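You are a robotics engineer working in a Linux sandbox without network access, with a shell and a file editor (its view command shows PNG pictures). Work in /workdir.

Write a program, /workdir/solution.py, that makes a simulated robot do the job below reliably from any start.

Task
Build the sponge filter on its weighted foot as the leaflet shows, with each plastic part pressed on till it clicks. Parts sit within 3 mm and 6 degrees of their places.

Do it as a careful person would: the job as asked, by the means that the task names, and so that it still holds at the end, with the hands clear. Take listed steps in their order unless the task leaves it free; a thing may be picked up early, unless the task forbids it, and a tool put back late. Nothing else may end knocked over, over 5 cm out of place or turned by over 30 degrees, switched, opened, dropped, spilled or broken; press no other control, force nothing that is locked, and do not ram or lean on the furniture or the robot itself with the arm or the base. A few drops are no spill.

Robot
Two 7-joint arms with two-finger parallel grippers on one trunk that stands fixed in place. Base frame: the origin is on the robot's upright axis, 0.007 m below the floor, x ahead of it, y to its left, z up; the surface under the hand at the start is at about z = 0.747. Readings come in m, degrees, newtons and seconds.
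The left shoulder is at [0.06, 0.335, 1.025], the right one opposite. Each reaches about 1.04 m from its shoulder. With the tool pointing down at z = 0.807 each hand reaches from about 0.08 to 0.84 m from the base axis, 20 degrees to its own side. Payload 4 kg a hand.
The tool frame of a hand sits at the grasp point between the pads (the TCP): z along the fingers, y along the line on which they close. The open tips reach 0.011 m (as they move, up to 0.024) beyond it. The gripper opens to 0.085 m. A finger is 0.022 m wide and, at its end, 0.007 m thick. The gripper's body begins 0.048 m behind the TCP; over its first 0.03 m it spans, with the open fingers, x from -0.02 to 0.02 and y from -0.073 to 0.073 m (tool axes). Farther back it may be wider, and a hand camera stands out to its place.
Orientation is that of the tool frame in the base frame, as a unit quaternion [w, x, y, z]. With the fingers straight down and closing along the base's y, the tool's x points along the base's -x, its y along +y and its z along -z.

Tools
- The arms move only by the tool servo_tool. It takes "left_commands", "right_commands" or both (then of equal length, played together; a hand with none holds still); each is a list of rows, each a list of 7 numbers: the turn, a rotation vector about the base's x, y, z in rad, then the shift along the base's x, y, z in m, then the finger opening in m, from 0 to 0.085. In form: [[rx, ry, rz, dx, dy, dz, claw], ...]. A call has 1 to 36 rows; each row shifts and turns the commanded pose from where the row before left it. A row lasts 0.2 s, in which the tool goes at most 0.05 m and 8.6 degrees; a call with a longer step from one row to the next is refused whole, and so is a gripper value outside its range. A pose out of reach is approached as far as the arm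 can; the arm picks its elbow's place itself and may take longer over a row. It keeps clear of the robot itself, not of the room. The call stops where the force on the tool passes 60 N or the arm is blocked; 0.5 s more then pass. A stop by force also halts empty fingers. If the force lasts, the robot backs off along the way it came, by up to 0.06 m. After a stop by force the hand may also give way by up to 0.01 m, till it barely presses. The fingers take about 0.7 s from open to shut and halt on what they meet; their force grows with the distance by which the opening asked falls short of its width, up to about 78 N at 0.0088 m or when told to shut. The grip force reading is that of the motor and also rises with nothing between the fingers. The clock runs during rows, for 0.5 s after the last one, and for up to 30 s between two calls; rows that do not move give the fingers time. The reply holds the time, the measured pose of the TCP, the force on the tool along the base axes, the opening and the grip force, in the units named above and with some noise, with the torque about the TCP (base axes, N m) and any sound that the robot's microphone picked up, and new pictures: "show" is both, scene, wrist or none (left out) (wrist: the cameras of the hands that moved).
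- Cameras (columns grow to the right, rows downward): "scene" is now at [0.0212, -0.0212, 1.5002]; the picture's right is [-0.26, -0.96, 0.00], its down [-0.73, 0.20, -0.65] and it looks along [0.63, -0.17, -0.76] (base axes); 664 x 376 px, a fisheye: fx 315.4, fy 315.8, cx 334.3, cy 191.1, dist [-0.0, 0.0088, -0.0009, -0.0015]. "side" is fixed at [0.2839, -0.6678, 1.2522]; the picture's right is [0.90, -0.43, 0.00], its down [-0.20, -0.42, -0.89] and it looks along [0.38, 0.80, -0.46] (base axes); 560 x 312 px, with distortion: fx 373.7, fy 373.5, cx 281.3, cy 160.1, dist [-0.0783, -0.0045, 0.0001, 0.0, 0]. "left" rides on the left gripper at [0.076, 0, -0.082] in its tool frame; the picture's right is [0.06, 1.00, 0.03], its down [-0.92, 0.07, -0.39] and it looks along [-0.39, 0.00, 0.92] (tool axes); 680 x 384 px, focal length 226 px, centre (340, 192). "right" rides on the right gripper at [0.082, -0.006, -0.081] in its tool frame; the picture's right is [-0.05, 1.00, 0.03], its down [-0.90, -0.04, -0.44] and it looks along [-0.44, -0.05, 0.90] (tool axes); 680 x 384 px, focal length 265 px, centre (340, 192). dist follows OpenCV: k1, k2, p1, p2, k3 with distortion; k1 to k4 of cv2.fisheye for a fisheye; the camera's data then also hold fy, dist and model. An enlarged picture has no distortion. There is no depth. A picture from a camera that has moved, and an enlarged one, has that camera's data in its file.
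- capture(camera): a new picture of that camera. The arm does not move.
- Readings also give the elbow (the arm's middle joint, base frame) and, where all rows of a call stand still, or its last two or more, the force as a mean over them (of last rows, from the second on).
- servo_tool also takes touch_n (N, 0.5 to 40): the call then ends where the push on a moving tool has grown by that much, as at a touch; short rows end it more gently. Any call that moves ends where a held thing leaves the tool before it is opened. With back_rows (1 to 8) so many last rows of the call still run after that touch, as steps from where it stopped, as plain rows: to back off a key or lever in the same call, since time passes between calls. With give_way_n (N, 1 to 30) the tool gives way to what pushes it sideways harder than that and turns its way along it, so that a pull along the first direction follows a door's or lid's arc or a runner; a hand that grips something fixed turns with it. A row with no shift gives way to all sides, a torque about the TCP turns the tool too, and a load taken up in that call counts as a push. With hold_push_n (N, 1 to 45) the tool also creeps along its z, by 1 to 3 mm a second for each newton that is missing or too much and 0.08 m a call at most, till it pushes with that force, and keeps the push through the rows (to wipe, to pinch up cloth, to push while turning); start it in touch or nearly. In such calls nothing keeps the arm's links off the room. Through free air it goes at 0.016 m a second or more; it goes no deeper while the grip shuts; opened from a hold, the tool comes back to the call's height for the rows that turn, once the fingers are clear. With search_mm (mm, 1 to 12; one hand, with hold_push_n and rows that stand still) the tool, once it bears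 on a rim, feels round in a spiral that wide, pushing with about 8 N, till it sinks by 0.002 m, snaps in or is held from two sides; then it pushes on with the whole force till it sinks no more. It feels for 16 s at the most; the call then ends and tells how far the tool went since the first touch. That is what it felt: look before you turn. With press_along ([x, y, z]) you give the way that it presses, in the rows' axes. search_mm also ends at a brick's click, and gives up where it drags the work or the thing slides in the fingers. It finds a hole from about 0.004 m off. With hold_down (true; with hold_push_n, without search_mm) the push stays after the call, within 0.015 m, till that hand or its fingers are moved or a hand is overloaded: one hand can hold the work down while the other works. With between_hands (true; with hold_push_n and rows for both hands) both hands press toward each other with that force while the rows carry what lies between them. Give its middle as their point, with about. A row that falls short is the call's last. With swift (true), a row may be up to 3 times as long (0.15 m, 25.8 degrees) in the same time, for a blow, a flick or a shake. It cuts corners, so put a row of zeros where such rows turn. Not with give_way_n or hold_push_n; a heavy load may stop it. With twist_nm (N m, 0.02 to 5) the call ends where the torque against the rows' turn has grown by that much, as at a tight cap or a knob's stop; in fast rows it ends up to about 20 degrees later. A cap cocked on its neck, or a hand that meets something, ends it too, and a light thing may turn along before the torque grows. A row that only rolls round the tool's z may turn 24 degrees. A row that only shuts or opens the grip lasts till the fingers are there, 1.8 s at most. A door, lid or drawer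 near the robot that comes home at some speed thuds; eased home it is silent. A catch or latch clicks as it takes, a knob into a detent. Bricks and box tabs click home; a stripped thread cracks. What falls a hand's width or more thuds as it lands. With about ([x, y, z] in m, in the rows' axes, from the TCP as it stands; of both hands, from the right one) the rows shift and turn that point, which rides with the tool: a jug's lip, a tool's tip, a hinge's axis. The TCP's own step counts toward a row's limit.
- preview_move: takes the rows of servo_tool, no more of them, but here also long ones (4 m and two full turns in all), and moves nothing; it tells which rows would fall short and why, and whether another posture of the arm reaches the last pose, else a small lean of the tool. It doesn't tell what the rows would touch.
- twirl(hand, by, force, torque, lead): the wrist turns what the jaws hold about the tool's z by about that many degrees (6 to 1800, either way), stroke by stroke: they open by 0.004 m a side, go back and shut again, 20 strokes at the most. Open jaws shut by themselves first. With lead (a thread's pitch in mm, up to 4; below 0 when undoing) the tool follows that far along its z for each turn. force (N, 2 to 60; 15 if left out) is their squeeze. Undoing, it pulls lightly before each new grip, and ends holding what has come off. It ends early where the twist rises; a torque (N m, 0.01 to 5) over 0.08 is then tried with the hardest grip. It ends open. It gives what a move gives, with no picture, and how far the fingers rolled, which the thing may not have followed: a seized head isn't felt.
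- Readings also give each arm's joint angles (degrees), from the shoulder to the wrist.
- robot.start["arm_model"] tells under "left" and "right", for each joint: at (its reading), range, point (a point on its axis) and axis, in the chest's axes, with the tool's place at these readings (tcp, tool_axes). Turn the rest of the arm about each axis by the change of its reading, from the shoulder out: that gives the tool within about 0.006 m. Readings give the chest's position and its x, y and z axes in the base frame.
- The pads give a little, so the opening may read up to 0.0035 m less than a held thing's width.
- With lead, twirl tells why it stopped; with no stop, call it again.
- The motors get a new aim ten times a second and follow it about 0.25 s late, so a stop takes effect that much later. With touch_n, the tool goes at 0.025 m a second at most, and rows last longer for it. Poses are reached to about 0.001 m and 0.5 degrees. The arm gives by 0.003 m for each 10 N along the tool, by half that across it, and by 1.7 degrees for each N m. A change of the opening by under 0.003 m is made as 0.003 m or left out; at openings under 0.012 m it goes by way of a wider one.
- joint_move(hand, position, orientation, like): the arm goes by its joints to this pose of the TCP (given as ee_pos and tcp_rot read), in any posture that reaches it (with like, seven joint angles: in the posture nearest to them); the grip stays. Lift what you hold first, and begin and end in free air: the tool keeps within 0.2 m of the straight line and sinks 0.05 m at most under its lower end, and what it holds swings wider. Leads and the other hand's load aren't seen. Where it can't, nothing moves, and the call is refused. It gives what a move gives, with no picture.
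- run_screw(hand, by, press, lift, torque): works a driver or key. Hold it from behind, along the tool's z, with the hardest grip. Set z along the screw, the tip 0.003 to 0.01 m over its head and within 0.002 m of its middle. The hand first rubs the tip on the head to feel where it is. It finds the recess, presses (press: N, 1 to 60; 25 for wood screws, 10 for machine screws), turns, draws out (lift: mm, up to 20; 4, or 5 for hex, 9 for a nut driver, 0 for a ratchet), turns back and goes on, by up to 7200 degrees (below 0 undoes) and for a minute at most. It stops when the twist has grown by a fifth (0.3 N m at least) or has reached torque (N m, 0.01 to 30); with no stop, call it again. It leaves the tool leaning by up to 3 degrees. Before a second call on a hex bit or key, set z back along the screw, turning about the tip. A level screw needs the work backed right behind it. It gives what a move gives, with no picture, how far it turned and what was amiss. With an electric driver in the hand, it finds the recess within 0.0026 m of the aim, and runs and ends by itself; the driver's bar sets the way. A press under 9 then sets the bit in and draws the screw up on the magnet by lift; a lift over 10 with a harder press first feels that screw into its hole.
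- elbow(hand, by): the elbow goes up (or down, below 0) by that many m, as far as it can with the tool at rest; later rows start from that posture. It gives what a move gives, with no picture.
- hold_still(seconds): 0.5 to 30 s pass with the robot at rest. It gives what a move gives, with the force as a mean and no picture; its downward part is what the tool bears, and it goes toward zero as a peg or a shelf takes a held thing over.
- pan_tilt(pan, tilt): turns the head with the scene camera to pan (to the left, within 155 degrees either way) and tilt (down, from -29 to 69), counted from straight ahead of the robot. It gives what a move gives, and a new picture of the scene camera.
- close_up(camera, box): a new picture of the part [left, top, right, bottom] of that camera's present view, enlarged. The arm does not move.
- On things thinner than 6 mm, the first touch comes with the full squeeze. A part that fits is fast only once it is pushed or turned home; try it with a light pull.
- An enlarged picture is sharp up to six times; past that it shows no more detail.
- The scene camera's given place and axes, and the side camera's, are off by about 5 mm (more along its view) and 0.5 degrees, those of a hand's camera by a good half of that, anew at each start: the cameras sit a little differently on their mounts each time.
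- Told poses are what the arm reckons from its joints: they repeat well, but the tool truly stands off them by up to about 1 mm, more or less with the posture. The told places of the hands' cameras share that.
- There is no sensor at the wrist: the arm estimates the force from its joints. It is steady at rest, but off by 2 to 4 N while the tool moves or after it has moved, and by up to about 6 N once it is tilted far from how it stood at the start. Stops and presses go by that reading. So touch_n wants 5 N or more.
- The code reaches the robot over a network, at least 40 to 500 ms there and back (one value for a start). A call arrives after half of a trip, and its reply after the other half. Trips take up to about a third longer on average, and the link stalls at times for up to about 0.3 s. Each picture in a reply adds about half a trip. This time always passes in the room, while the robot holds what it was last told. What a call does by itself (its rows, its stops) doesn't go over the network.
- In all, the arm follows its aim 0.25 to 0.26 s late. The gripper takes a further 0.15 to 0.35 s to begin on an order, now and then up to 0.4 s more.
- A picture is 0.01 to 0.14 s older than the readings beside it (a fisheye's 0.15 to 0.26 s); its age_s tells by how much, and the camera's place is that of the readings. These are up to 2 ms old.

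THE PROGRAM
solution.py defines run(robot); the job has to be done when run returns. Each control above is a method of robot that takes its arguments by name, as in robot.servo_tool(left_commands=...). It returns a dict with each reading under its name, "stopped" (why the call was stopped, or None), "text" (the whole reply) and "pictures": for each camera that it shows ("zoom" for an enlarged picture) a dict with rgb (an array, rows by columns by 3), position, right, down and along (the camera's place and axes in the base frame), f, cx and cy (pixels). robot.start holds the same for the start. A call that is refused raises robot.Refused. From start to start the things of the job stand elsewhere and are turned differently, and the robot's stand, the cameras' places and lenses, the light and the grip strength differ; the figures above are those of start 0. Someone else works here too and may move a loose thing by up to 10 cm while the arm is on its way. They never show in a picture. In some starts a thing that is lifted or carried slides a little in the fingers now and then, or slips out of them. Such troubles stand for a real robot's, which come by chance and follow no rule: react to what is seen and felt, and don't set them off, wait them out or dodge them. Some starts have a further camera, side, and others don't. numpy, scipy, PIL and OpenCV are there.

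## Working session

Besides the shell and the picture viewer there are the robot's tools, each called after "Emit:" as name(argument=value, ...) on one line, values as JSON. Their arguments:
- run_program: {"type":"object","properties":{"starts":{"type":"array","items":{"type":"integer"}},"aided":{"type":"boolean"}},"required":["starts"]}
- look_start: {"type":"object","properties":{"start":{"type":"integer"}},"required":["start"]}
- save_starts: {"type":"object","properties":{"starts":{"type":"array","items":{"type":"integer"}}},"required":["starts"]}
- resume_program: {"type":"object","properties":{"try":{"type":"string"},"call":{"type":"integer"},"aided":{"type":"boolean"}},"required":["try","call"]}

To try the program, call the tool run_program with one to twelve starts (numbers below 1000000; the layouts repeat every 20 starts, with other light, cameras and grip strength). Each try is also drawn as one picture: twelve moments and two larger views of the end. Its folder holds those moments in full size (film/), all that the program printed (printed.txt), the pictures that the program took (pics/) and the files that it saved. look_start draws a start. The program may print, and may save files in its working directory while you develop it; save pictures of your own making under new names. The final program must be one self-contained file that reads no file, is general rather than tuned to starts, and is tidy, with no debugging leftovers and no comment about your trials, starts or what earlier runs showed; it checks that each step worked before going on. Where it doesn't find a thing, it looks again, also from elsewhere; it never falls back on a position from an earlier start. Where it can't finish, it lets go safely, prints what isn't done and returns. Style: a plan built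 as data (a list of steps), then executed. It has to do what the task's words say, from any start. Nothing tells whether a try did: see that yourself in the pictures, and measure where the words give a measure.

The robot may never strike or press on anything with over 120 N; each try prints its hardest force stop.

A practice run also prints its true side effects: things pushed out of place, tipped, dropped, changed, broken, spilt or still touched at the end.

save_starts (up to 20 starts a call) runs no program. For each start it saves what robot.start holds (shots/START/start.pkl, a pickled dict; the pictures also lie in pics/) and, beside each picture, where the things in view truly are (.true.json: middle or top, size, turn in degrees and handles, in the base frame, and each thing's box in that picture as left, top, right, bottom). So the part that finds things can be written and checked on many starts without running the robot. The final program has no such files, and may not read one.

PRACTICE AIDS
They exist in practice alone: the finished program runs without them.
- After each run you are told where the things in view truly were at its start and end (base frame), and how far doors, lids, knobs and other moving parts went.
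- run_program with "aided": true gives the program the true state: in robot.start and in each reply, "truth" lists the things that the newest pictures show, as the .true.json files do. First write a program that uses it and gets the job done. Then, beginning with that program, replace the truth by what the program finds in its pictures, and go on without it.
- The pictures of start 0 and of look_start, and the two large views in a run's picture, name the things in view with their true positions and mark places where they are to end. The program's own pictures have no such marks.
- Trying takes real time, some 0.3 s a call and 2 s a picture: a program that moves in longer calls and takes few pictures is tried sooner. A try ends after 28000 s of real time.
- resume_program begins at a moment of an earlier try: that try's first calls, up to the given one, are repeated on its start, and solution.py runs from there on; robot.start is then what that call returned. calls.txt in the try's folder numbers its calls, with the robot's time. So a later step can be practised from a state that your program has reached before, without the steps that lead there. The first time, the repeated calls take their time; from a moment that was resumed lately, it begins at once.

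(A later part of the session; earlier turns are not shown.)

```bash
cd /workdir && cp -r dev/src dev/src_043 && dev/L 043_start56 ' jm | pr | follow True| map | pegs |calib|again 0.[5-9]' | tail -60
```

```text
 618.9 measured board 0.71 err[0.1 -0.1 0.] tilt 0.0/0 1.5s d034
 618.9 GRASP fine sponge left cost 1.0 w 57/71 in tool [-17.2 -0. 17.1] pick tilt 55 roll -0 place tilt 55 hd -45 2.4s 35
 641.9 check gap 54.0 of 57.0 asked 54.1 F 1
 664.6 held 0.60 sup [75. 84.] d [-0.1 -0. -0.4] [0.2 0.6 0.] rel [0.7 -0.1 150.] TRUE[0. 0. 150.] 1  gap 54.0 -46/81 46/31 86/21 d038
 679.7 held 0.55 sup [79. 84.] d [-0.1 -0. -0.1] [-0.1 -0.1 0.] rel [-0.4 0.3 120.9] TRUE[-1. 0. 121.] 0  gap 54.0 -43/79 86/21 45/31 d039
 691.4 pressed 10.5 of 9.9
 697.6 held 0.56 sup [85. 85.] d [-0.1 0.1 0.1] [0. 0.2 -0.] rel [-0.6 -0. 111.] TRUE[-1. 0. 111.] 0  gap 54.0 -42/78 45/31 86/21 d040
 713.7 ! servo_tool stopped in row 1 (left hand): the held thing left the tool; heard None
 717.2 pressed 38.4 of 38.6
 735.4 INSPECT 0.85 sup [64. 89.] d [-0. -0.3 -0.1] [0.1 -0. -0.] rel [-0.5 0.1 71.8] TRUE[-1. 0. 72.] 0  gap 71.1 46/31 86/21 d041
 735.4 ===== air stone
 778.1 measured air stone 0.82 err[0.7 0.5 0.8] tilt 0.1/0 0.6s d043
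 778.1 measured board 0.66 err[0.5 0.7 -4.] tilt 0.0/0 1.9s d044
 778.1 measured sponge cap 0.67 err[0. 0.2 0.] tilt 0.2/0 1.6s 
 778.1 measured lift tube 0.73 err[0.6 -1.3 -1.4] tilt 91.0/90 1.0s 
 778.1 GRASP air stone left cost 4.4 w 12/26 in tool [-30.9 -0. 15.4] pick tilt 75 roll -0 place tilt 75 hd -55 4.4s 45
 808.1 check gap 11.5 of 12.0 asked 5.0 F 38
 832.0 held 0.64 sup [71. 72.] d [0.3 0.3 -0.5] [0.1 -0.1 0.] rel [0.3 0.3 149.4] TRUE[0. 0. 150.] 0  gap 11.5 -56/69 36/31 76/21 d048
 845.2 held 0.64 sup [62. 74.] d [0.2 0. -0.6] [0.1 0. -0.] rel [0.7 -0.5 120.4] TRUE[0. -1. 121.] 0  gap 11.5 -55/65 76/21 36/31 d049
 857.1 held 0.63 sup [63. 70.] d [0.4 0.3 -0.8] [-0.1 0.1 -0.] rel [-0. 0.4 120.] TRUE[0. 0. 121.] 1  gap 11.5 -55/64 36/31 76/21 d050
 867.1 pressed 9.5 of 9.0
 872.6 pressed 12.7 of 12.0
 889.2 INSPECT 0.82 sup [63. 86.] d [0.2 0.6 -0.2] [0.3 -0.2 0.2] rel [-0.4 0.1 98.1] TRUE[-1. 0. 98.] 0  gap 26.0 36/31 76/21 d051
 889.2 ===== sponge cap
 938.1 measured sponge cap 0.70 err[0.3 0.7 0.8] tilt 0.2/0 2.2s d053
 938.1 measured board 0.76 err[0.1 0.2 -4.] tilt 0.0/0 1.0s d054
 938.1 measured lift tube 0.68 err[0.6 0.4 -0.2] tilt 89.8/90 1.1s 
 938.1 GRASP sponge cap left cost 0.6 w 30/44 in tool [-21.8 -0. 19.4] pick tilt 65 roll -0 place tilt 65 hd -50 0.7s 55
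 972.2 ! servo_tool stopped in row 2 (left hand): the held thing left the tool; heard None
 976.3 ! servo_tool stopped in row 2 (left hand): the held thing left the tool; heard None
 980.2 ! servo_tool stopped in row 2 (left hand): the held thing left the tool; heard None
 982.1 ! servo_tool stopped in row 4 (left hand): the held thing left the tool; heard None
 982.1 check gap 23.5 of 30.0 asked 23.0 F 1
 983.7 check gap 22.7 of 30.0 asked 23.0 F 0
1005.7 held NONE 0.21 sup [26.] d [0.8 -0.3 0.2] [-0.6 -0.6 0.] rel [-10. 11.6 156.9] TRUE[35. -180. 9.] 0  gap 22.7 -50/74 41/33 81/24 d058
1005.7 CRASH ^^^^^^^^^^^
 File "solution.py", line 2167, in g
 t = time.process_time(); r = f(*a, **k); _S["dt"] = time.process_time() - t
 ~^^^^^^^^^
 File "solution.py", line 1913, in perform
 return self.persist(attempt)
 ~~~~~~~~~~~~^^^^^^^^^
 File "solution.py", line 1855, in persist
 return action()
 File "solution.py", line 1893, in attempt
 pose = self.mount(step, grasp)
 File "solution.py", line 2046, in mount
 watcher = self.enter(step, hand, grasp.goal.R)
 File "solution.py", line 2070, in enter
 watcher.measure_load()
 ~~~~~~~~~~~~~~~~~~~~^^
 File "solution.py", line 1810, in measure_load
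 hand.check_load(by_feel=True)
 ~~~~~~~~~~~~~~~^^^^^^^^^^^^^^
 File "solution.py", line 2166, in g
 if before: before(*a, **k)
 ~~~~~~^^^^^^^^^
TypeError: <lambda>() got an unexpected keyword argument 'by_feel'

1005.7 END real 1266 cpu 159
```

```bash
cd /workdir && dev/L 043_start64 ' jm | pr | follow True| map | pegs |calib|again 0.[5-9]' | tail -40; cat dev/L; wc -l dev/src/*
```

```text
 821.3 measured board 0.74 err[0.2 -0.4 -4.4] tilt 0.0/0 1.8s d056
 821.3 measured lift tube 0.76 err[1. -0.1 -0.4] tilt 90.1/90 0.5s 
 821.3 measured outlet spout 0.71 err[7.8 -0.6 -1.] tilt 90.8/90 4.0s 
 821.3 measured air inlet 0.75 err[1.5 0.5 -1.9] tilt 88.4/90 0.9s 
 821.3 GRASP sponge cap right cost 1.2 w 30/44 in tool [-19.7 -0. 23.] pick tilt 55 roll -0 place tilt 55 hd 50 1.9s 57
 845.6 ! servo_tool stopped in row 2 (right hand): the held thing left the tool; heard None
 849.2 ! servo_tool stopped in row 2 (right hand): the held thing left the tool; heard None
 852.8 ! servo_tool stopped in row 2 (right hand): the held thing left the tool; heard None
 856.4 ! servo_tool stopped in row 2 (right hand): the held thing left the tool; heard None
 860.1 ! servo_tool stopped in row 2 (right hand): the held thing left the tool; heard None
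 866.8 ! servo_tool stopped in row 2 (right hand): the held thing left the tool; heard None
 868.3 ! servo_tool stopped in row 3 (right hand): the held thing left the tool; heard None
 868.3 check gap 28.8 of 30.0 asked 25.1 F 1
 869.4 check gap 24.8 of 30.0 asked 25.1 F 0
 886.8 held NONE 0.21 sup [29.] d [-5.6 -4.1 26.9] [-1.7 1.4 0.] rel [-9.3 -8.5 163.4] TRUE[-21. -188. 9.] 0  gap 24.8 51/80 -85/24 -45/24 d060
 886.8 CRASH ^^^^^^^^^^^
 File "solution.py", line 2167, in g
 t = time.process_time(); r = f(*a, **k); _S["dt"] = time.process_time() - t
 ~^^^^^^^^^
 File "solution.py", line 1913, in perform
 return self.persist(attempt)
 ~~~~~~~~~~~~^^^^^^^^^
 File "solution.py", line 1855, in persist
 return action()
 File "solution.py", line 1893, in attempt
 pose = self.mount(step, grasp)
 File "solution.py", line 2046, in mount
 watcher = self.enter(step, hand, grasp.goal.R)
 File "solution.py", line 2070, in enter
 watcher.measure_load()
 ~~~~~~~~~~~~~~~~~~~~^^
 File "solution.py", line 1810, in measure_load
 hand.check_load(by_feel=True)
 ~~~~~~~~~~~~~~~^^^^^^^^^^^^^^
 File "solution.py", line 2166, in g
 if before: before(*a, **k)
 ~~~~~~^^^^^^^^^
TypeError: <lambda>() got an unexpected keyword argument 'by_feel'

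 886.8 END real 1208 cpu 169
#!/bin/bash
# usage: L runnumber [grep -v pattern]
for d in /workdir/runs/$1*; do echo "#### $(basename $d)"; grep -vE "${2:- jm | pr | follow True| map | pegs 2}" $d/log.txt | sed -E 's/ +/ /g; s/\[ /[/g; s/ \]/]/g; s/foot\[.*\] 0//' | cut -c1-190; done
   220 dev/src/10_geometry.py
   269 dev/src/20_vision.py
   130 dev/src/30_things.py
   215 dev/src/40_finding.py
   150 dev/src/50_scene.py
   516 dev/src/60_robot.py
   110 dev/src/70_grasping.py
   207 dev/src/80_surveying.py
   303 dev/src/90_building.py
  2120 total
```

```bash
cd /workdir && cat dev/src/60_robot.py
```

```text
# ---------------------------------------------------------------- the robot

WIDE_OPEN = 0.085
JOINT_STIFFNESS = np.array([620, 620, 2800, 2800, 500, 500, 500])
TORQUE_LIMITS = np.array([35.5, 35.5, 35.5, 35.5, 8, 8, 8])
LIMB_WEIGHTS = 23, 16, 21.5
LEAD_LIMIT = 0.033


class Refusal(Setback):
    """The robot did not take a call."""


class NoWay(Setback):
    """An arm has no clear way to where it should go."""


class Link:
    """Passes calls on to the robot, keeps its latest readings and counts the clicks that it hears."""

    def __init__(self, robot):
        self.robot, self.readings, self.clicks = robot, dict(robot.start), 0

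    def call(self, name, **arguments):
        try:
            reply = getattr(self.robot, name)(**{key: np.asarray(value).tolist() for key, value in arguments.items()})
        except self.robot.Refused as refusal:
            raise Refusal(f"{name} was refused: {refusal}") from None
        self.readings.update(reply)
        self.clicks += any(sound in str(reply.get("heard")) for sound in ("snap", "click"))
        return reply


def camera_pose(shot):
    return Pose(Rotation.from_matrix(np.c_[shot["right"], shot["down"], shot["along"]]).as_matrix(), shot["position"])


class View:
    """What a camera sees from where it stands: its whole picture, and close-ups that match it in colour."""

    def __init__(self, link, camera, correction, bare, **traits):
        self.link, self.camera, self.correction, self.traits = link, camera, correction, traits
        self.whole = whole = self.picture(link.call("capture", camera=camera)["pictures"][camera])
        table = whole.project(bare[whole.shows(bare)])
        whole.image /= commonest_colour(whole.sample(table if len(table) > 20 else self.spread(whole)))

    @staticmethod
    def spread(picture):
        return grid(*(np.arange(10, side - 10, 12) for side in picture.size))

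    def picture(self, shot):
        return Picture(np.float32(shot["rgb"]) / 150, self.correction @ camera_pose(shot), shot["f"],
                       np.array([shot["cx"], shot["cy"]]) - 0.5,
                       fisheye=shot["dist"] if shot.get("model") == "fisheye" else None, **self.traits)

    def close_up(self, points):
        """An enlarged picture that takes in these points."""
        whole = self.whole
        pixels = whole.project(points).clip(0, whole.size)
        middle, half = (pixels.max(0) + pixels.min(0)) / 2, np.maximum(np.ptp(pixels, axis=0) / 2, 32)
        if whole.fisheye is None:
            half = (half / whole.size).max() * whole.size
        middle = middle.clip(half, whole.size - half)
        box = np.round(np.r_[middle - half, middle + half]).astype(int)
        picture = self.picture(self.link.call("close_up", camera=self.camera, box=box)["pictures"]["zoom"])
        pixels = self.spread(picture)
        same = whole.sample(whole.project(picture.camera.p + picture.ray(pixels)))
        picture.image *= np.median((same + 1e-3) / (picture.sample(pixels) + 1e-3), 0)
        return picture

    def around(self, point, radius):
        return self.close_up(point + circle(radius, 0, 8) @ self.whole.camera.R.T)


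class Arm:
    """The kinematics of an arm with a ball shoulder, an elbow and a ball wrist.

    Swivel is how far to the left of straight up the elbow is best held.
    """

    SWIVELS = np.arange(-60, 61, 5.0)

    def __init__(self, model, chest):
        self.axes, self.points, self.at = (np.array(model[key]) for key in ("axis", "point", "at"))
        self.chest, self.tool = chest, Pose(np.transpose(model["tool_axes"]), model["tcp"])
        self.low, self.high = np.transpose(model["range"])
        self.swivel = 0
        points, axes, stretched = self.stance(np.zeros(7))
        self.signs, self.shoulder, self.flange = np.round(axes.sum(1)), points[1], np.round(stretched.R)
        self.upper_arm, self.forearm, self.hand = np.diff([*points[1::2, 2], stretched.p[2]])

    def stance(self, joints):
        """A point and the axis of each joint, and the tool's pose."""
        link, points, axes = self.chest, [], []
        for axis, point, angle in zip(unit(self.axes), self.points, joints - self.at):
            points.append(link @ point)
            axes.append(link.R @ axis)
            link = link @ Pose().turned(turn(axis, angle), point)
        return np.array(points), np.array(axes), link @ self.tool

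    def jacobian(self, joints):
        points, axes, tool = self.stance(joints)
        return np.c_[axes, np.cross(axes, tool.p - points)].T

    def give(self, joints, lever):
        """How far the aim has to lead the tool for each newton that it presses down at this offset from the TCP."""
        jacobian = self.jacobian(joints)
        return jacobian / JOINT_STIFFNESS @ jacobian.T @ np.r_[np.cross(lever, -Z), -Z]

    def strength(self, joints):
        """How hard the tool can pull upward in this posture."""
        points, axes, tool = self.stance(joints)
        ends = np.array([*points[1::2], tool.p])
        *limbs, lever = (np.cross(axes, place - points)[:, 2] for place in (*(ends[1:] + ends[:-1]) / 2, tool.p))
        borne = LIMB_WEIGHTS @ (limbs * (np.arange(7) < [[3], [5], [7]]))
        return np.min((TORQUE_LIMITS - borne * np.sign(lever)) / (abs(lever) + 1e-6))

    def postures(self, pose):
        """The strains and the joint angles of the postures that reach this pose."""
        wrist = pose.p - self.hand * pose.z
        span, line = np.linalg.norm(wrist - self.shoulder), unit(wrist - self.shoulder)
        upper, fore = self.upper_arm, self.forearm
        if not 0.265 < span < upper + fore - 0.012 or (wrist[0] < 0.25 and abs(wrist[1]) < 0.3):
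            return np.empty(0), np.empty((0, 7))
        rise = np.arccos((upper ** 2 + span ** 2 - fore ** 2) / (2 * upper * span))
        bend = np.arccos((span ** 2 - upper ** 2 - fore ** 2) / (2 * upper * fore))
        aside, swivels = unit(np.cross(Z, line)), np.radians(self.swivel + self.SWIVELS)[:, None]
        out = np.cross(line, aside) * np.cos(swivels) + aside * np.sin(swivels)
        along, hinge = line * np.cos(rise) + out * np.sin(rise), np.cross(out, line)
        shoulders = np.stack([np.cross(hinge, along), hinge, along], 2)
        wrists = np.swapaxes(shoulders @ turn(Y, np.degrees(bend)), 1, 2) @ pose.R @ self.flange.T

        def ball(R, sign):
            return np.c_[np.arctan2(sign * R[:, 1, 2], sign * R[:, 0, 2]), sign * np.arccos(R[:, 2, 2].clip(-1, 1)),
                         np.arctan2(sign * R[:, 2, 1], -sign * R[:, 2, 0])]

        joints = self.signs * np.degrees(np.vstack([np.c_[ball(shoulders, a), 0 * swivels + bend, ball(wrists, b)]
                                                    for a in (1, -1) for b in (1, -1)]))
        leeway = np.minimum(joints - self.low, self.high - joints)
        strains = ((np.tile(self.SWIVELS, 4) / 40) ** 2 + ((joints[:, :6:2] / 120) ** 2).sum(1)
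                   + ((25 - leeway).clip(0) ** 2).sum(1) / 150 + (1 - abs(joints[:, 5]) / 20).clip(0) ** 2
                   + max(2 - np.degrees(bend) / 25, 0) ** 2)
        allowed = leeway.min(1) > 6
        return strains[allowed], joints[allowed]

    def rough_posture(self, pose, near=0, within=np.inf):
        """The strain and the joint angles of the easiest posture for this pose; out of reach the strain is infinite."""
        strains, joints = self.postures(pose)
        return min(zip(strains + (((joints - near) / within) ** 2).sum(1), joints), key=first, default=(np.inf, None))

    def strongest_posture(self, pose):
        """The strength, less the strain, and the joint angles of the best posture to pull upward at this pose."""
        return max(((self.strength(joints) - strain, joints) for strain, joints in zip(*self.postures(pose))),
                   key=first, default=(0, None))

    def strain(self, *poses):
        return max(self.rough_posture(pose)[0] for pose in poses)

    def posture(self, pose, near, within=170):
        """Joint angles that reach the pose exactly, best within so many degrees of those near; or None."""
        strain, joints = self.rough_posture(pose, near, within)
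        if strain == np.inf:
            return None
        for _ in range(3):
            miss = self.stance(joints)[2].way_to(pose)
            joints = joints + np.degrees(np.linalg.lstsq(self.jacobian(joints), miss, rcond=0.01)[0])
        return joints


def finger_reach(opening):
    """How far the finger tips stand beyond the TCP."""
    return np.sqrt(0.05715 ** 2 - (opening / 2 - 0.0051) ** 2) - 0.03204


@cache
def gripper(gap):
    """The shapes of the fingers, of the rest of the hand and of the whole hand at this opening in mm."""
    half, tip = gap / 2, finger_reach(gap * MM) / MM

    def pairs(*boxes):
        return [Block((-x, side * (half + inner), tip - back), (x, side * (half + outer), tip - front))
                for x, inner, outer, back, front in boxes for side in (-1, 1)]

    fingers = pairs((11, 0, 7, 37.5, 0), (8, 7, 10, 20, 4), (8, 7, 14, 39, 18))
    body = pairs((19.5, 1, 15, 72, 39), (13.5, 3, 31, 57, 39), (13.5, 15, max(31, 62 - half), 75, 55)) + [
        Block((low, -y, back), (high, y, front)) for low, high, y, back, front in (
            (-20, 20, max(half + 31, 62), -95, -48), (-38, 38, 43, -160, -70), (-46, 46, 46, -310, -150), (-53, -38, 18, -125, -88),
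            (68, 95, 20, -105, -78), (38, 68, 15, -115, -95), (46, 95, 45, -170, -150))]
    return Shape(*fingers, grain=4 * MM), Shape(*body, grain=12 * MM), Shape(*fingers, *body, grain=25 * MM)


def open_pads():
    """The pads of the wide open gripper, with the edges that its own camera sees."""
    blocks = []
    for side in (-1, 1):
        face, seam, back = side * np.array([42.65, 44.2, 49.25])
        lines = [((x, y, -26.5), (x, y, 4)) for x, y in ((11, face), (11, seam), (11, back), (-11, face))]
        lines += [((11, face, -26.5), (11, back, -26.5)), ((11, face, -26.5), (-11, face, -26.5)),
                  ((4, face, 11), (-4, face, 11))]
        blocks.append(Block((-11, face, -26.5), (11, back, 11), lines))
    return Shape(*blocks)


@dataclass
class Load:
    """A held part with its pose in the tool's frame. It was taken from this opening; the source is where it was."""

    part: Thing
    pose: Pose
    width: float
    opening: float
    source: Pose


class Hand:
    def __init__(self, link, scene, side):
        self.link, self.scene, self.side = link, scene, side
        self.outward = 1 if side == "left" else -1
        start = link.readings
        self.arm = Arm(start["arm_model"][side], Pose(np.transpose(start["chest axes"]), start["chest position"]))
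        self.mount = self.pose.inverse @ camera_pose(start["pictures"][side])
        self.rest = Pose(pointing(20 * self.outward, 20), (0.36, 0.44 * self.outward, 1.05))
        self.camera_error, self.opening = Pose(), WIDE_OPEN
        self.load = self.other = None

    def reading(self, name):
        return np.array(self.link.readings[f"{self.side}_{name}"])

    @property
    def pose(self):
        return Pose(Rotation.from_quat(np.roll(self.reading("tcp_rot"), -1)).as_matrix(), self.reading("ee_pos"))

    @property
    def joints(self):
        return self.reading("joint angles")

    @property
    def shape(self):
        return gripper(round(self.reading("finger_gap") / MM))[2]

    # seeing

    def screens(self):
        return tuple((hand.shape, hand.pose) for hand in (self, self.other))

    def view(self, doubt):
        correction = self.pose @ self.camera_error.inverse @ self.pose.inverse
        return View(self.link, self.side, correction, self.scene.bare, screens=self.screens(), doubt=doubt)

    def calibrate(self):
        """Find how the camera truly sits, from how it sees the open pads."""
        self.travel(Pose(pointing(0, 55), (0.52, 0.3 * self.outward, 1.08)))
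        self.camera_error = Pose()
        pads, tool, view = open_pads(), self.pose, self.view(0.01 * MM)
        pictures = [replace(view.around(tool @ (0.004, y, -0.008), 0.02), screens=()) for y in (-0.046, 0.046)]
        middle = tool @ pads.middle
        ray = unit(middle - view.whole.camera.p)
        offsets = offsets_within((0.011, 0.011), 0.4 * MM) @ [tool.y, unit(np.cross(ray, tool.y))]
        hits = [search(pads, pictures, middle + depth * ray, [tool.R], offsets, pixel=0.4 * MM)[0]
                for depth in spaced(-0.021, 0.021, 1.5 * MM)]

        def best(poses, span):
            fits = [refine([Fit(pads, pose, 5 * MM, 1)], pictures, span)[0] for pose in poses]
            return max(fits, key=attrgetter("support")).pose

        rough = best([pose for _, pose in sorted(hits, key=first)[-5:]], 1.5 * MM)
        self.camera_error = tool.inverse @ best([rough.shifted(k * MM * rough.z) for k in range(-4, 5)], 0.7 * MM)

    def viewpoints(self, point, heading, dip, distance, keep_off):
        """For lines of sight to the point round this heading and dip: their cost, their direction and a tool pose with room."""
        relief, others = self.scene.relief(), KDTree(np.vstack([self.other.cloud(self.other.joints), *keep_off]))
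        for swing, steeper in grid(np.arange(-70, 71, 10), np.arange(-10, 31, 10)):
            R = pointing(heading + swing, 110 - dip - steeper)
            ray = R @ unit(self.mount.z - 0.08 * self.mount.y)
            for farther in (0, 0.03, 0.06, 0.1, 0.16):
                pose = Pose(R, point - ray * (distance + farther) - R @ self.mount.p)
                strain, joints = self.arm.rough_posture(pose, self.joints, 170)
                if strain < np.inf and all(self.room(joints, relief, others) > (0, 0.02, 0)):
                    yield (swing / 20) ** 2 + (steeper / 12) ** 2 + (farther / 0.07) ** 2 + 0.5 * strain, ray, pose
                    break

    def look_at(self, point, heading, dip, distance=0.22, apart=0, unlike=None, keep_off=()):
        """Bring the camera to see the point, best so many degrees apart from the eye unlike or else from a view to follow."""
        self.grip(WIDE_OPEN)
        if places := list(self.viewpoints(point, heading, dip, distance, keep_off)):
            costs, rays, poses = map(np.array, zip(*places))
            partners, extra = (rays, costs) if unlike is None else (unit([point - unlike]), 0)
            lack = (apart - angle_between(rays, partners)).clip(0)
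            for pose in poses[np.argsort(costs + ((lack / 3) ** 2 + extra).min(1))[:9:4]]:
                with suppress(NoWay):
                    return self.travel(pose)
        raise Setback("there is no room to look from")

    def check_load(self, by_feel=False):
        """Make sure that the part is still held. A soft one has to be squashed to be felt, so it is first looked for."""
        load = self.load
        if load.part.soft:
            if not by_feel and colour_share(load.part, self.pose @ load.pose, [self.view(MM).whole]) > 0.2:
                return
            self.grip(0)
        if self.reading("finger_gap") < self.opening + 2 * MM:
            self.load = None
            raise Setback(f"the {load.part.name} is not in the fingers")

    # going through free air

    def points(self):
        """Points of the hand and of its load, in the tool's frame."""
        load = [self.load.pose @ thinned(self.load.part.shape.skin, 151)] if self.load else []
        return np.vstack([self.shape.skin, *load])

    def cloud(self, joints):
        """Points of the arm, the hand and its load in this posture."""
        pivots, _, tool = self.arm.stance(joints)
        bones = np.vstack([spaced(pivots[k], pivots[k + 2], 0.05) for k in (1, 3)])
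        return np.vstack([tool @ self.points(), *(bones + 0.05 * out for out in (X, Y, Z, -X, -Y, -Z))])

    def room(self, joints, relief, others):
        """What is left, beyond a safe distance, to the things on the table, to the other arm and to the walls."""
        cloud = self.cloud(joints)
        apart = others.query(cloud, distance_upper_bound=0.07)[0].min()
        return np.array([relief.clearance(cloud, 0 * Z, 18)[0] - 0.012, apart - 0.022, self.scene.leeway(cloud)])

    def raised(self, pose):
        """The pose lifted into free air."""
        clearance = self.scene.relief().clearance(self.points() @ pose.R.T, pose.p, 22)[0]
        return pose.shifted(max(0.03, 0.02 - clearance) * Z)

    def stations(self, goal, last):
        """Postures that a way to the goal may pass: between here and there, or farther back, farther out and higher."""
        arm, start, now = self.arm, self.pose, self.joints
        offsets = grid((0, -0.07, -0.15), (0, 0.1 * self.outward), (0, 0.05, 0.12, 0.22))
        postures = [arm.rough_posture(self.rest)[1]]
        for share in np.linspace(0, 1, 5):
            near, between = now + share * (last - now), start.toward(goal, share)
            for R in (between.R, arm.stance(near)[2].R) if 0 < share < 1 else (between.R,):
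                postures += [arm.rough_posture(Pose(R, between.p + offset), near, 40)[1] for offset in offsets]
        return [joints for joints in postures if joints is not None]

    def route(self, goal, last):
        """The postures of the shortest way to the goal that has room, and the more of it the farther from its ends."""
        relief, others = self.scene.relief(), KDTree(self.other.cloud(self.other.joints))
        ends = np.array([self.pose.p, goal.p])
        tight = np.minimum(0, [self.room(joints, relief, others) for joints in (self.joints, last)]) - 4 * MM

        def has_room(joints):
            away = np.linalg.norm(level_part(self.arm.stance(joints)[2].p - ends), axis=1, keepdims=True)
            return all(self.room(joints, relief, others) > np.min([*(tight + away / 4), (0.025, 0.008, 0)], 0))

        @cache
        def is_open(a, b):
            way = spaced(postures[a], postures[b], 3)
            return all(map(has_room, way[np.argsort((np.arange(len(way)) + 4) % 9)]))

        postures = np.array([self.joints, last])
        if is_open(0, 1):
            return [last]
        postures = np.vstack([postures, *filter(has_room, self.stations(goal, last))])
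        costs = np.linalg.norm(postures[:, None] - postures, axis=2) + 15
        for _ in range(1500):
            onward, chain = dijkstra(costs, indices=1, return_predecessors=True)[1], [0]
            while onward[chain[-1]] >= 0:
                chain.append(onward[chain[-1]])
            shut = next((leg for leg in zip(chain, chain[1:]) if not is_open(*leg)), None)
            if shut is None:
                return list(postures[chain[1:]])
            costs[shut] = costs[shut[::-1]] = np.inf
        return []

    def travel(self, goal, like=None):
        """Go by the joints, over stations if the direct way isn't clear, and end in a posture like this one, if given.

        The other hand makes way if need be.
        """
        for within in (170, 40, 80):
            near = (self.joints, within) if like is None else (like, 5)
            last = None if self.is_at(goal) else self.arm.posture(goal, *near)
            route = [] if last is None else self.route(goal, last)
            for joints in route:
                if not self.swing(goal if joints is route[-1] else self.arm.stance(joints)[2], joints):
                    break
        if not self.is_at(goal):
            if self.other.load or self.other.is_at(self.other.rest) or goal is self.rest:
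                raise NoWay(f"the {self.side} hand finds no clear way")
            self.other.park()
            self.travel(goal, like)

    def swing(self, pose, joints, halvings=3):
        """Turn all joints evenly to this posture, in halves if the arc is too wide for one move. Tells whether they got there."""
        def move():
            return self.link.call("joint_move", hand=self.side, position=pose.p, like=joints,
                                  orientation=np.roll(Rotation.from_matrix(pose.R).as_quat(), 1))

        halfway = (self.joints + joints) / 2
        middle = self.arm.stance(halfway)[2]
        sag = middle.p - (self.pose.p + pose.p) / 2
        if np.linalg.norm(sag) < 0.15 and sag[2] > -0.035:
            with suppress(Refusal):
                if stopped := self.carry(move):
                    raise Setback(f"the {self.side} arm was {stopped}")
                return abs(self.joints - joints).max() < 45
        return halvings and self.swing(middle, halfway, halvings - 1) and self.swing(pose, joints, halvings - 1)

    def carry(self, move):
        """Make the move; where it stops for a load that seems lost but is still there, go on. Tells why it stopped."""
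        for _ in range(12):
            stopped = move()["stopped"]
            if "left the tool" not in str(stopped):
                break
            if self.load:
                self.check_load()
        return stopped

    def is_at(self, pose, within=5 * MM):
        return np.linalg.norm(self.pose.way_to(pose) * (0.05, 0.05, 0.05, 1, 1, 1)) < within

    def park(self):
        self.travel(self.rest)
        if not self.load:
            self.grip(WIDE_OPEN)

    # short straight moves

    def servo(self, rows, **options):
        commands = {f"{self.side}_commands": [[*row, self.opening] for row in rows]}
        return self.link.call("servo_tool", **commands, **options)

    def grip(self, opening):
        if opening != self.opening:
            self.opening = opening
            self.servo(np.zeros((2, 6)))

    def close_on(self, part, width):
        """Shut the fingers on the part. They don't stop exactly, so on a soft one they try anew till its squeeze is right."""
        opening, asked = self.opening, width - part.squeeze
        self.grip(asked)
        for _ in range(6 * part.soft):
            miss = self.reading("finger_gap") - (width - part.squeeze)
            if abs(miss) < 0.5 * MM:
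                break
            asked -= 0.6 * miss
            self.grip(opening)
            self.grip(asked)

    def glide(self, pose, stride=0.015, **options):
        def move():
            way = self.pose.way_to(pose)
            count = min(36, 1 + int(max(np.linalg.norm(way[:3]) / 0.09, np.linalg.norm(way[3:]) / stride)))
            return self.servo([way / count] * count, **options)

        return self.carry(move)

    def feel_down_to(self, pose):
        """Go down till the pose is reached or something is in the way. Tells whether it was reached."""
        for _ in range(5):
            before = self.pose.p[2]
            if not self.glide(pose, 5 * MM, touch_n=8) or before - self.pose.p[2] < 2 * MM:
                break
        return self.is_at(pose, 3.5 * MM)

    def press(self, point, depth, force, clench=False):
        """Go straight down by this depth at most, bearing on the point, till a click or this force; then ease off.

        The arm is springy, so under load its aim is led on in such a way that the tool stays on its line. A lead
        over the limit lasts for one call only, so that call goes all the way. Tells how far the tool went.
        """
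        start, clicks, tare = self.pose, self.link.clicks, self.reading("contact_force")[2]
        give = self.arm.give(self.joints, point - start.p)
        aim, gone, drift = np.zeros((3, 6))
        for _ in range(60):
            sunk, borne = -gone[5], max((aim[5] - gone[5]) / give[5], 0)
            felt = self.reading("contact_force")[2] - tare
            if self.link.clicks > clicks or sunk > depth - 0.3 * MM or max(felt, 0.6 * borne) > force:
                break
            if clench and borne > 7:
                self.grip(0)
            if np.linalg.norm((give * (borne + 4) - drift)[3:]) > LEAD_LIMIT:
                wanted = give * force * np.clip(borne / max(felt, 1), 0.75, 1.1) - drift
            elif borne > 3:
                wanted = give * (borne + 4) - drift
            else:
                stride = min(np.clip(min(sunk, depth - sunk) / 3, 2.5 * MM, 0.015), depth - sunk + 0.3 * MM)
                wanted = np.r_[-drift[:5], give[5] * borne - stride]
            wanted[5] -= sunk
            count = 1 + int(abs(aim[5] - wanted[5]) / (8 * MM))
            stopped = self.servo([(wanted - aim) / count] * count)["stopped"]
            gone = start.way_to(self.pose)
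            aim = gone if stopped else wanted
            drift[:5] += 0.4 * gone[:5]
            if stopped and "left the tool" not in stopped:
                break
        self.servo([(gone - aim) / 3] * 3)
        return -gone[5]

    def pull_off(self, point, pull, hold):
        """Pull the held part up off its seat at the point, while the other hand holds the rest down, each with its force.

        If the part doesn't come off, let go of it.
        """
        def rows(hand, forces):
            return np.outer(forces, np.r_[hand.arm.give(hand.joints, point - hand.pose.p), 0])

        def rise():
            return self.pose.p[2] - self.other.pose.p[2]

        self.grip(0)
        before, ramp = rise(), np.full(14, 1 / 14)
        pulling, holding = rows(self, np.pad(-pull * ramp, 3)), rows(self.other, np.pad(hold * ramp, (0, 6)))
        reply = self.link.call("servo_tool", **{f"{self.side}_commands": pulling, f"{self.other.side}_commands": holding})
        if rise() > before + 0.01:
            self.glide(self.raised(self.pose))
        if rise() < before + 0.03 or self.reading("finger_gap") < self.load.width / 2:
            self.grip(self.load.opening)
            self.load = None
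        if not reply["stopped"]:
            self.other.servo(-holding[:len(ramp), :6])
```

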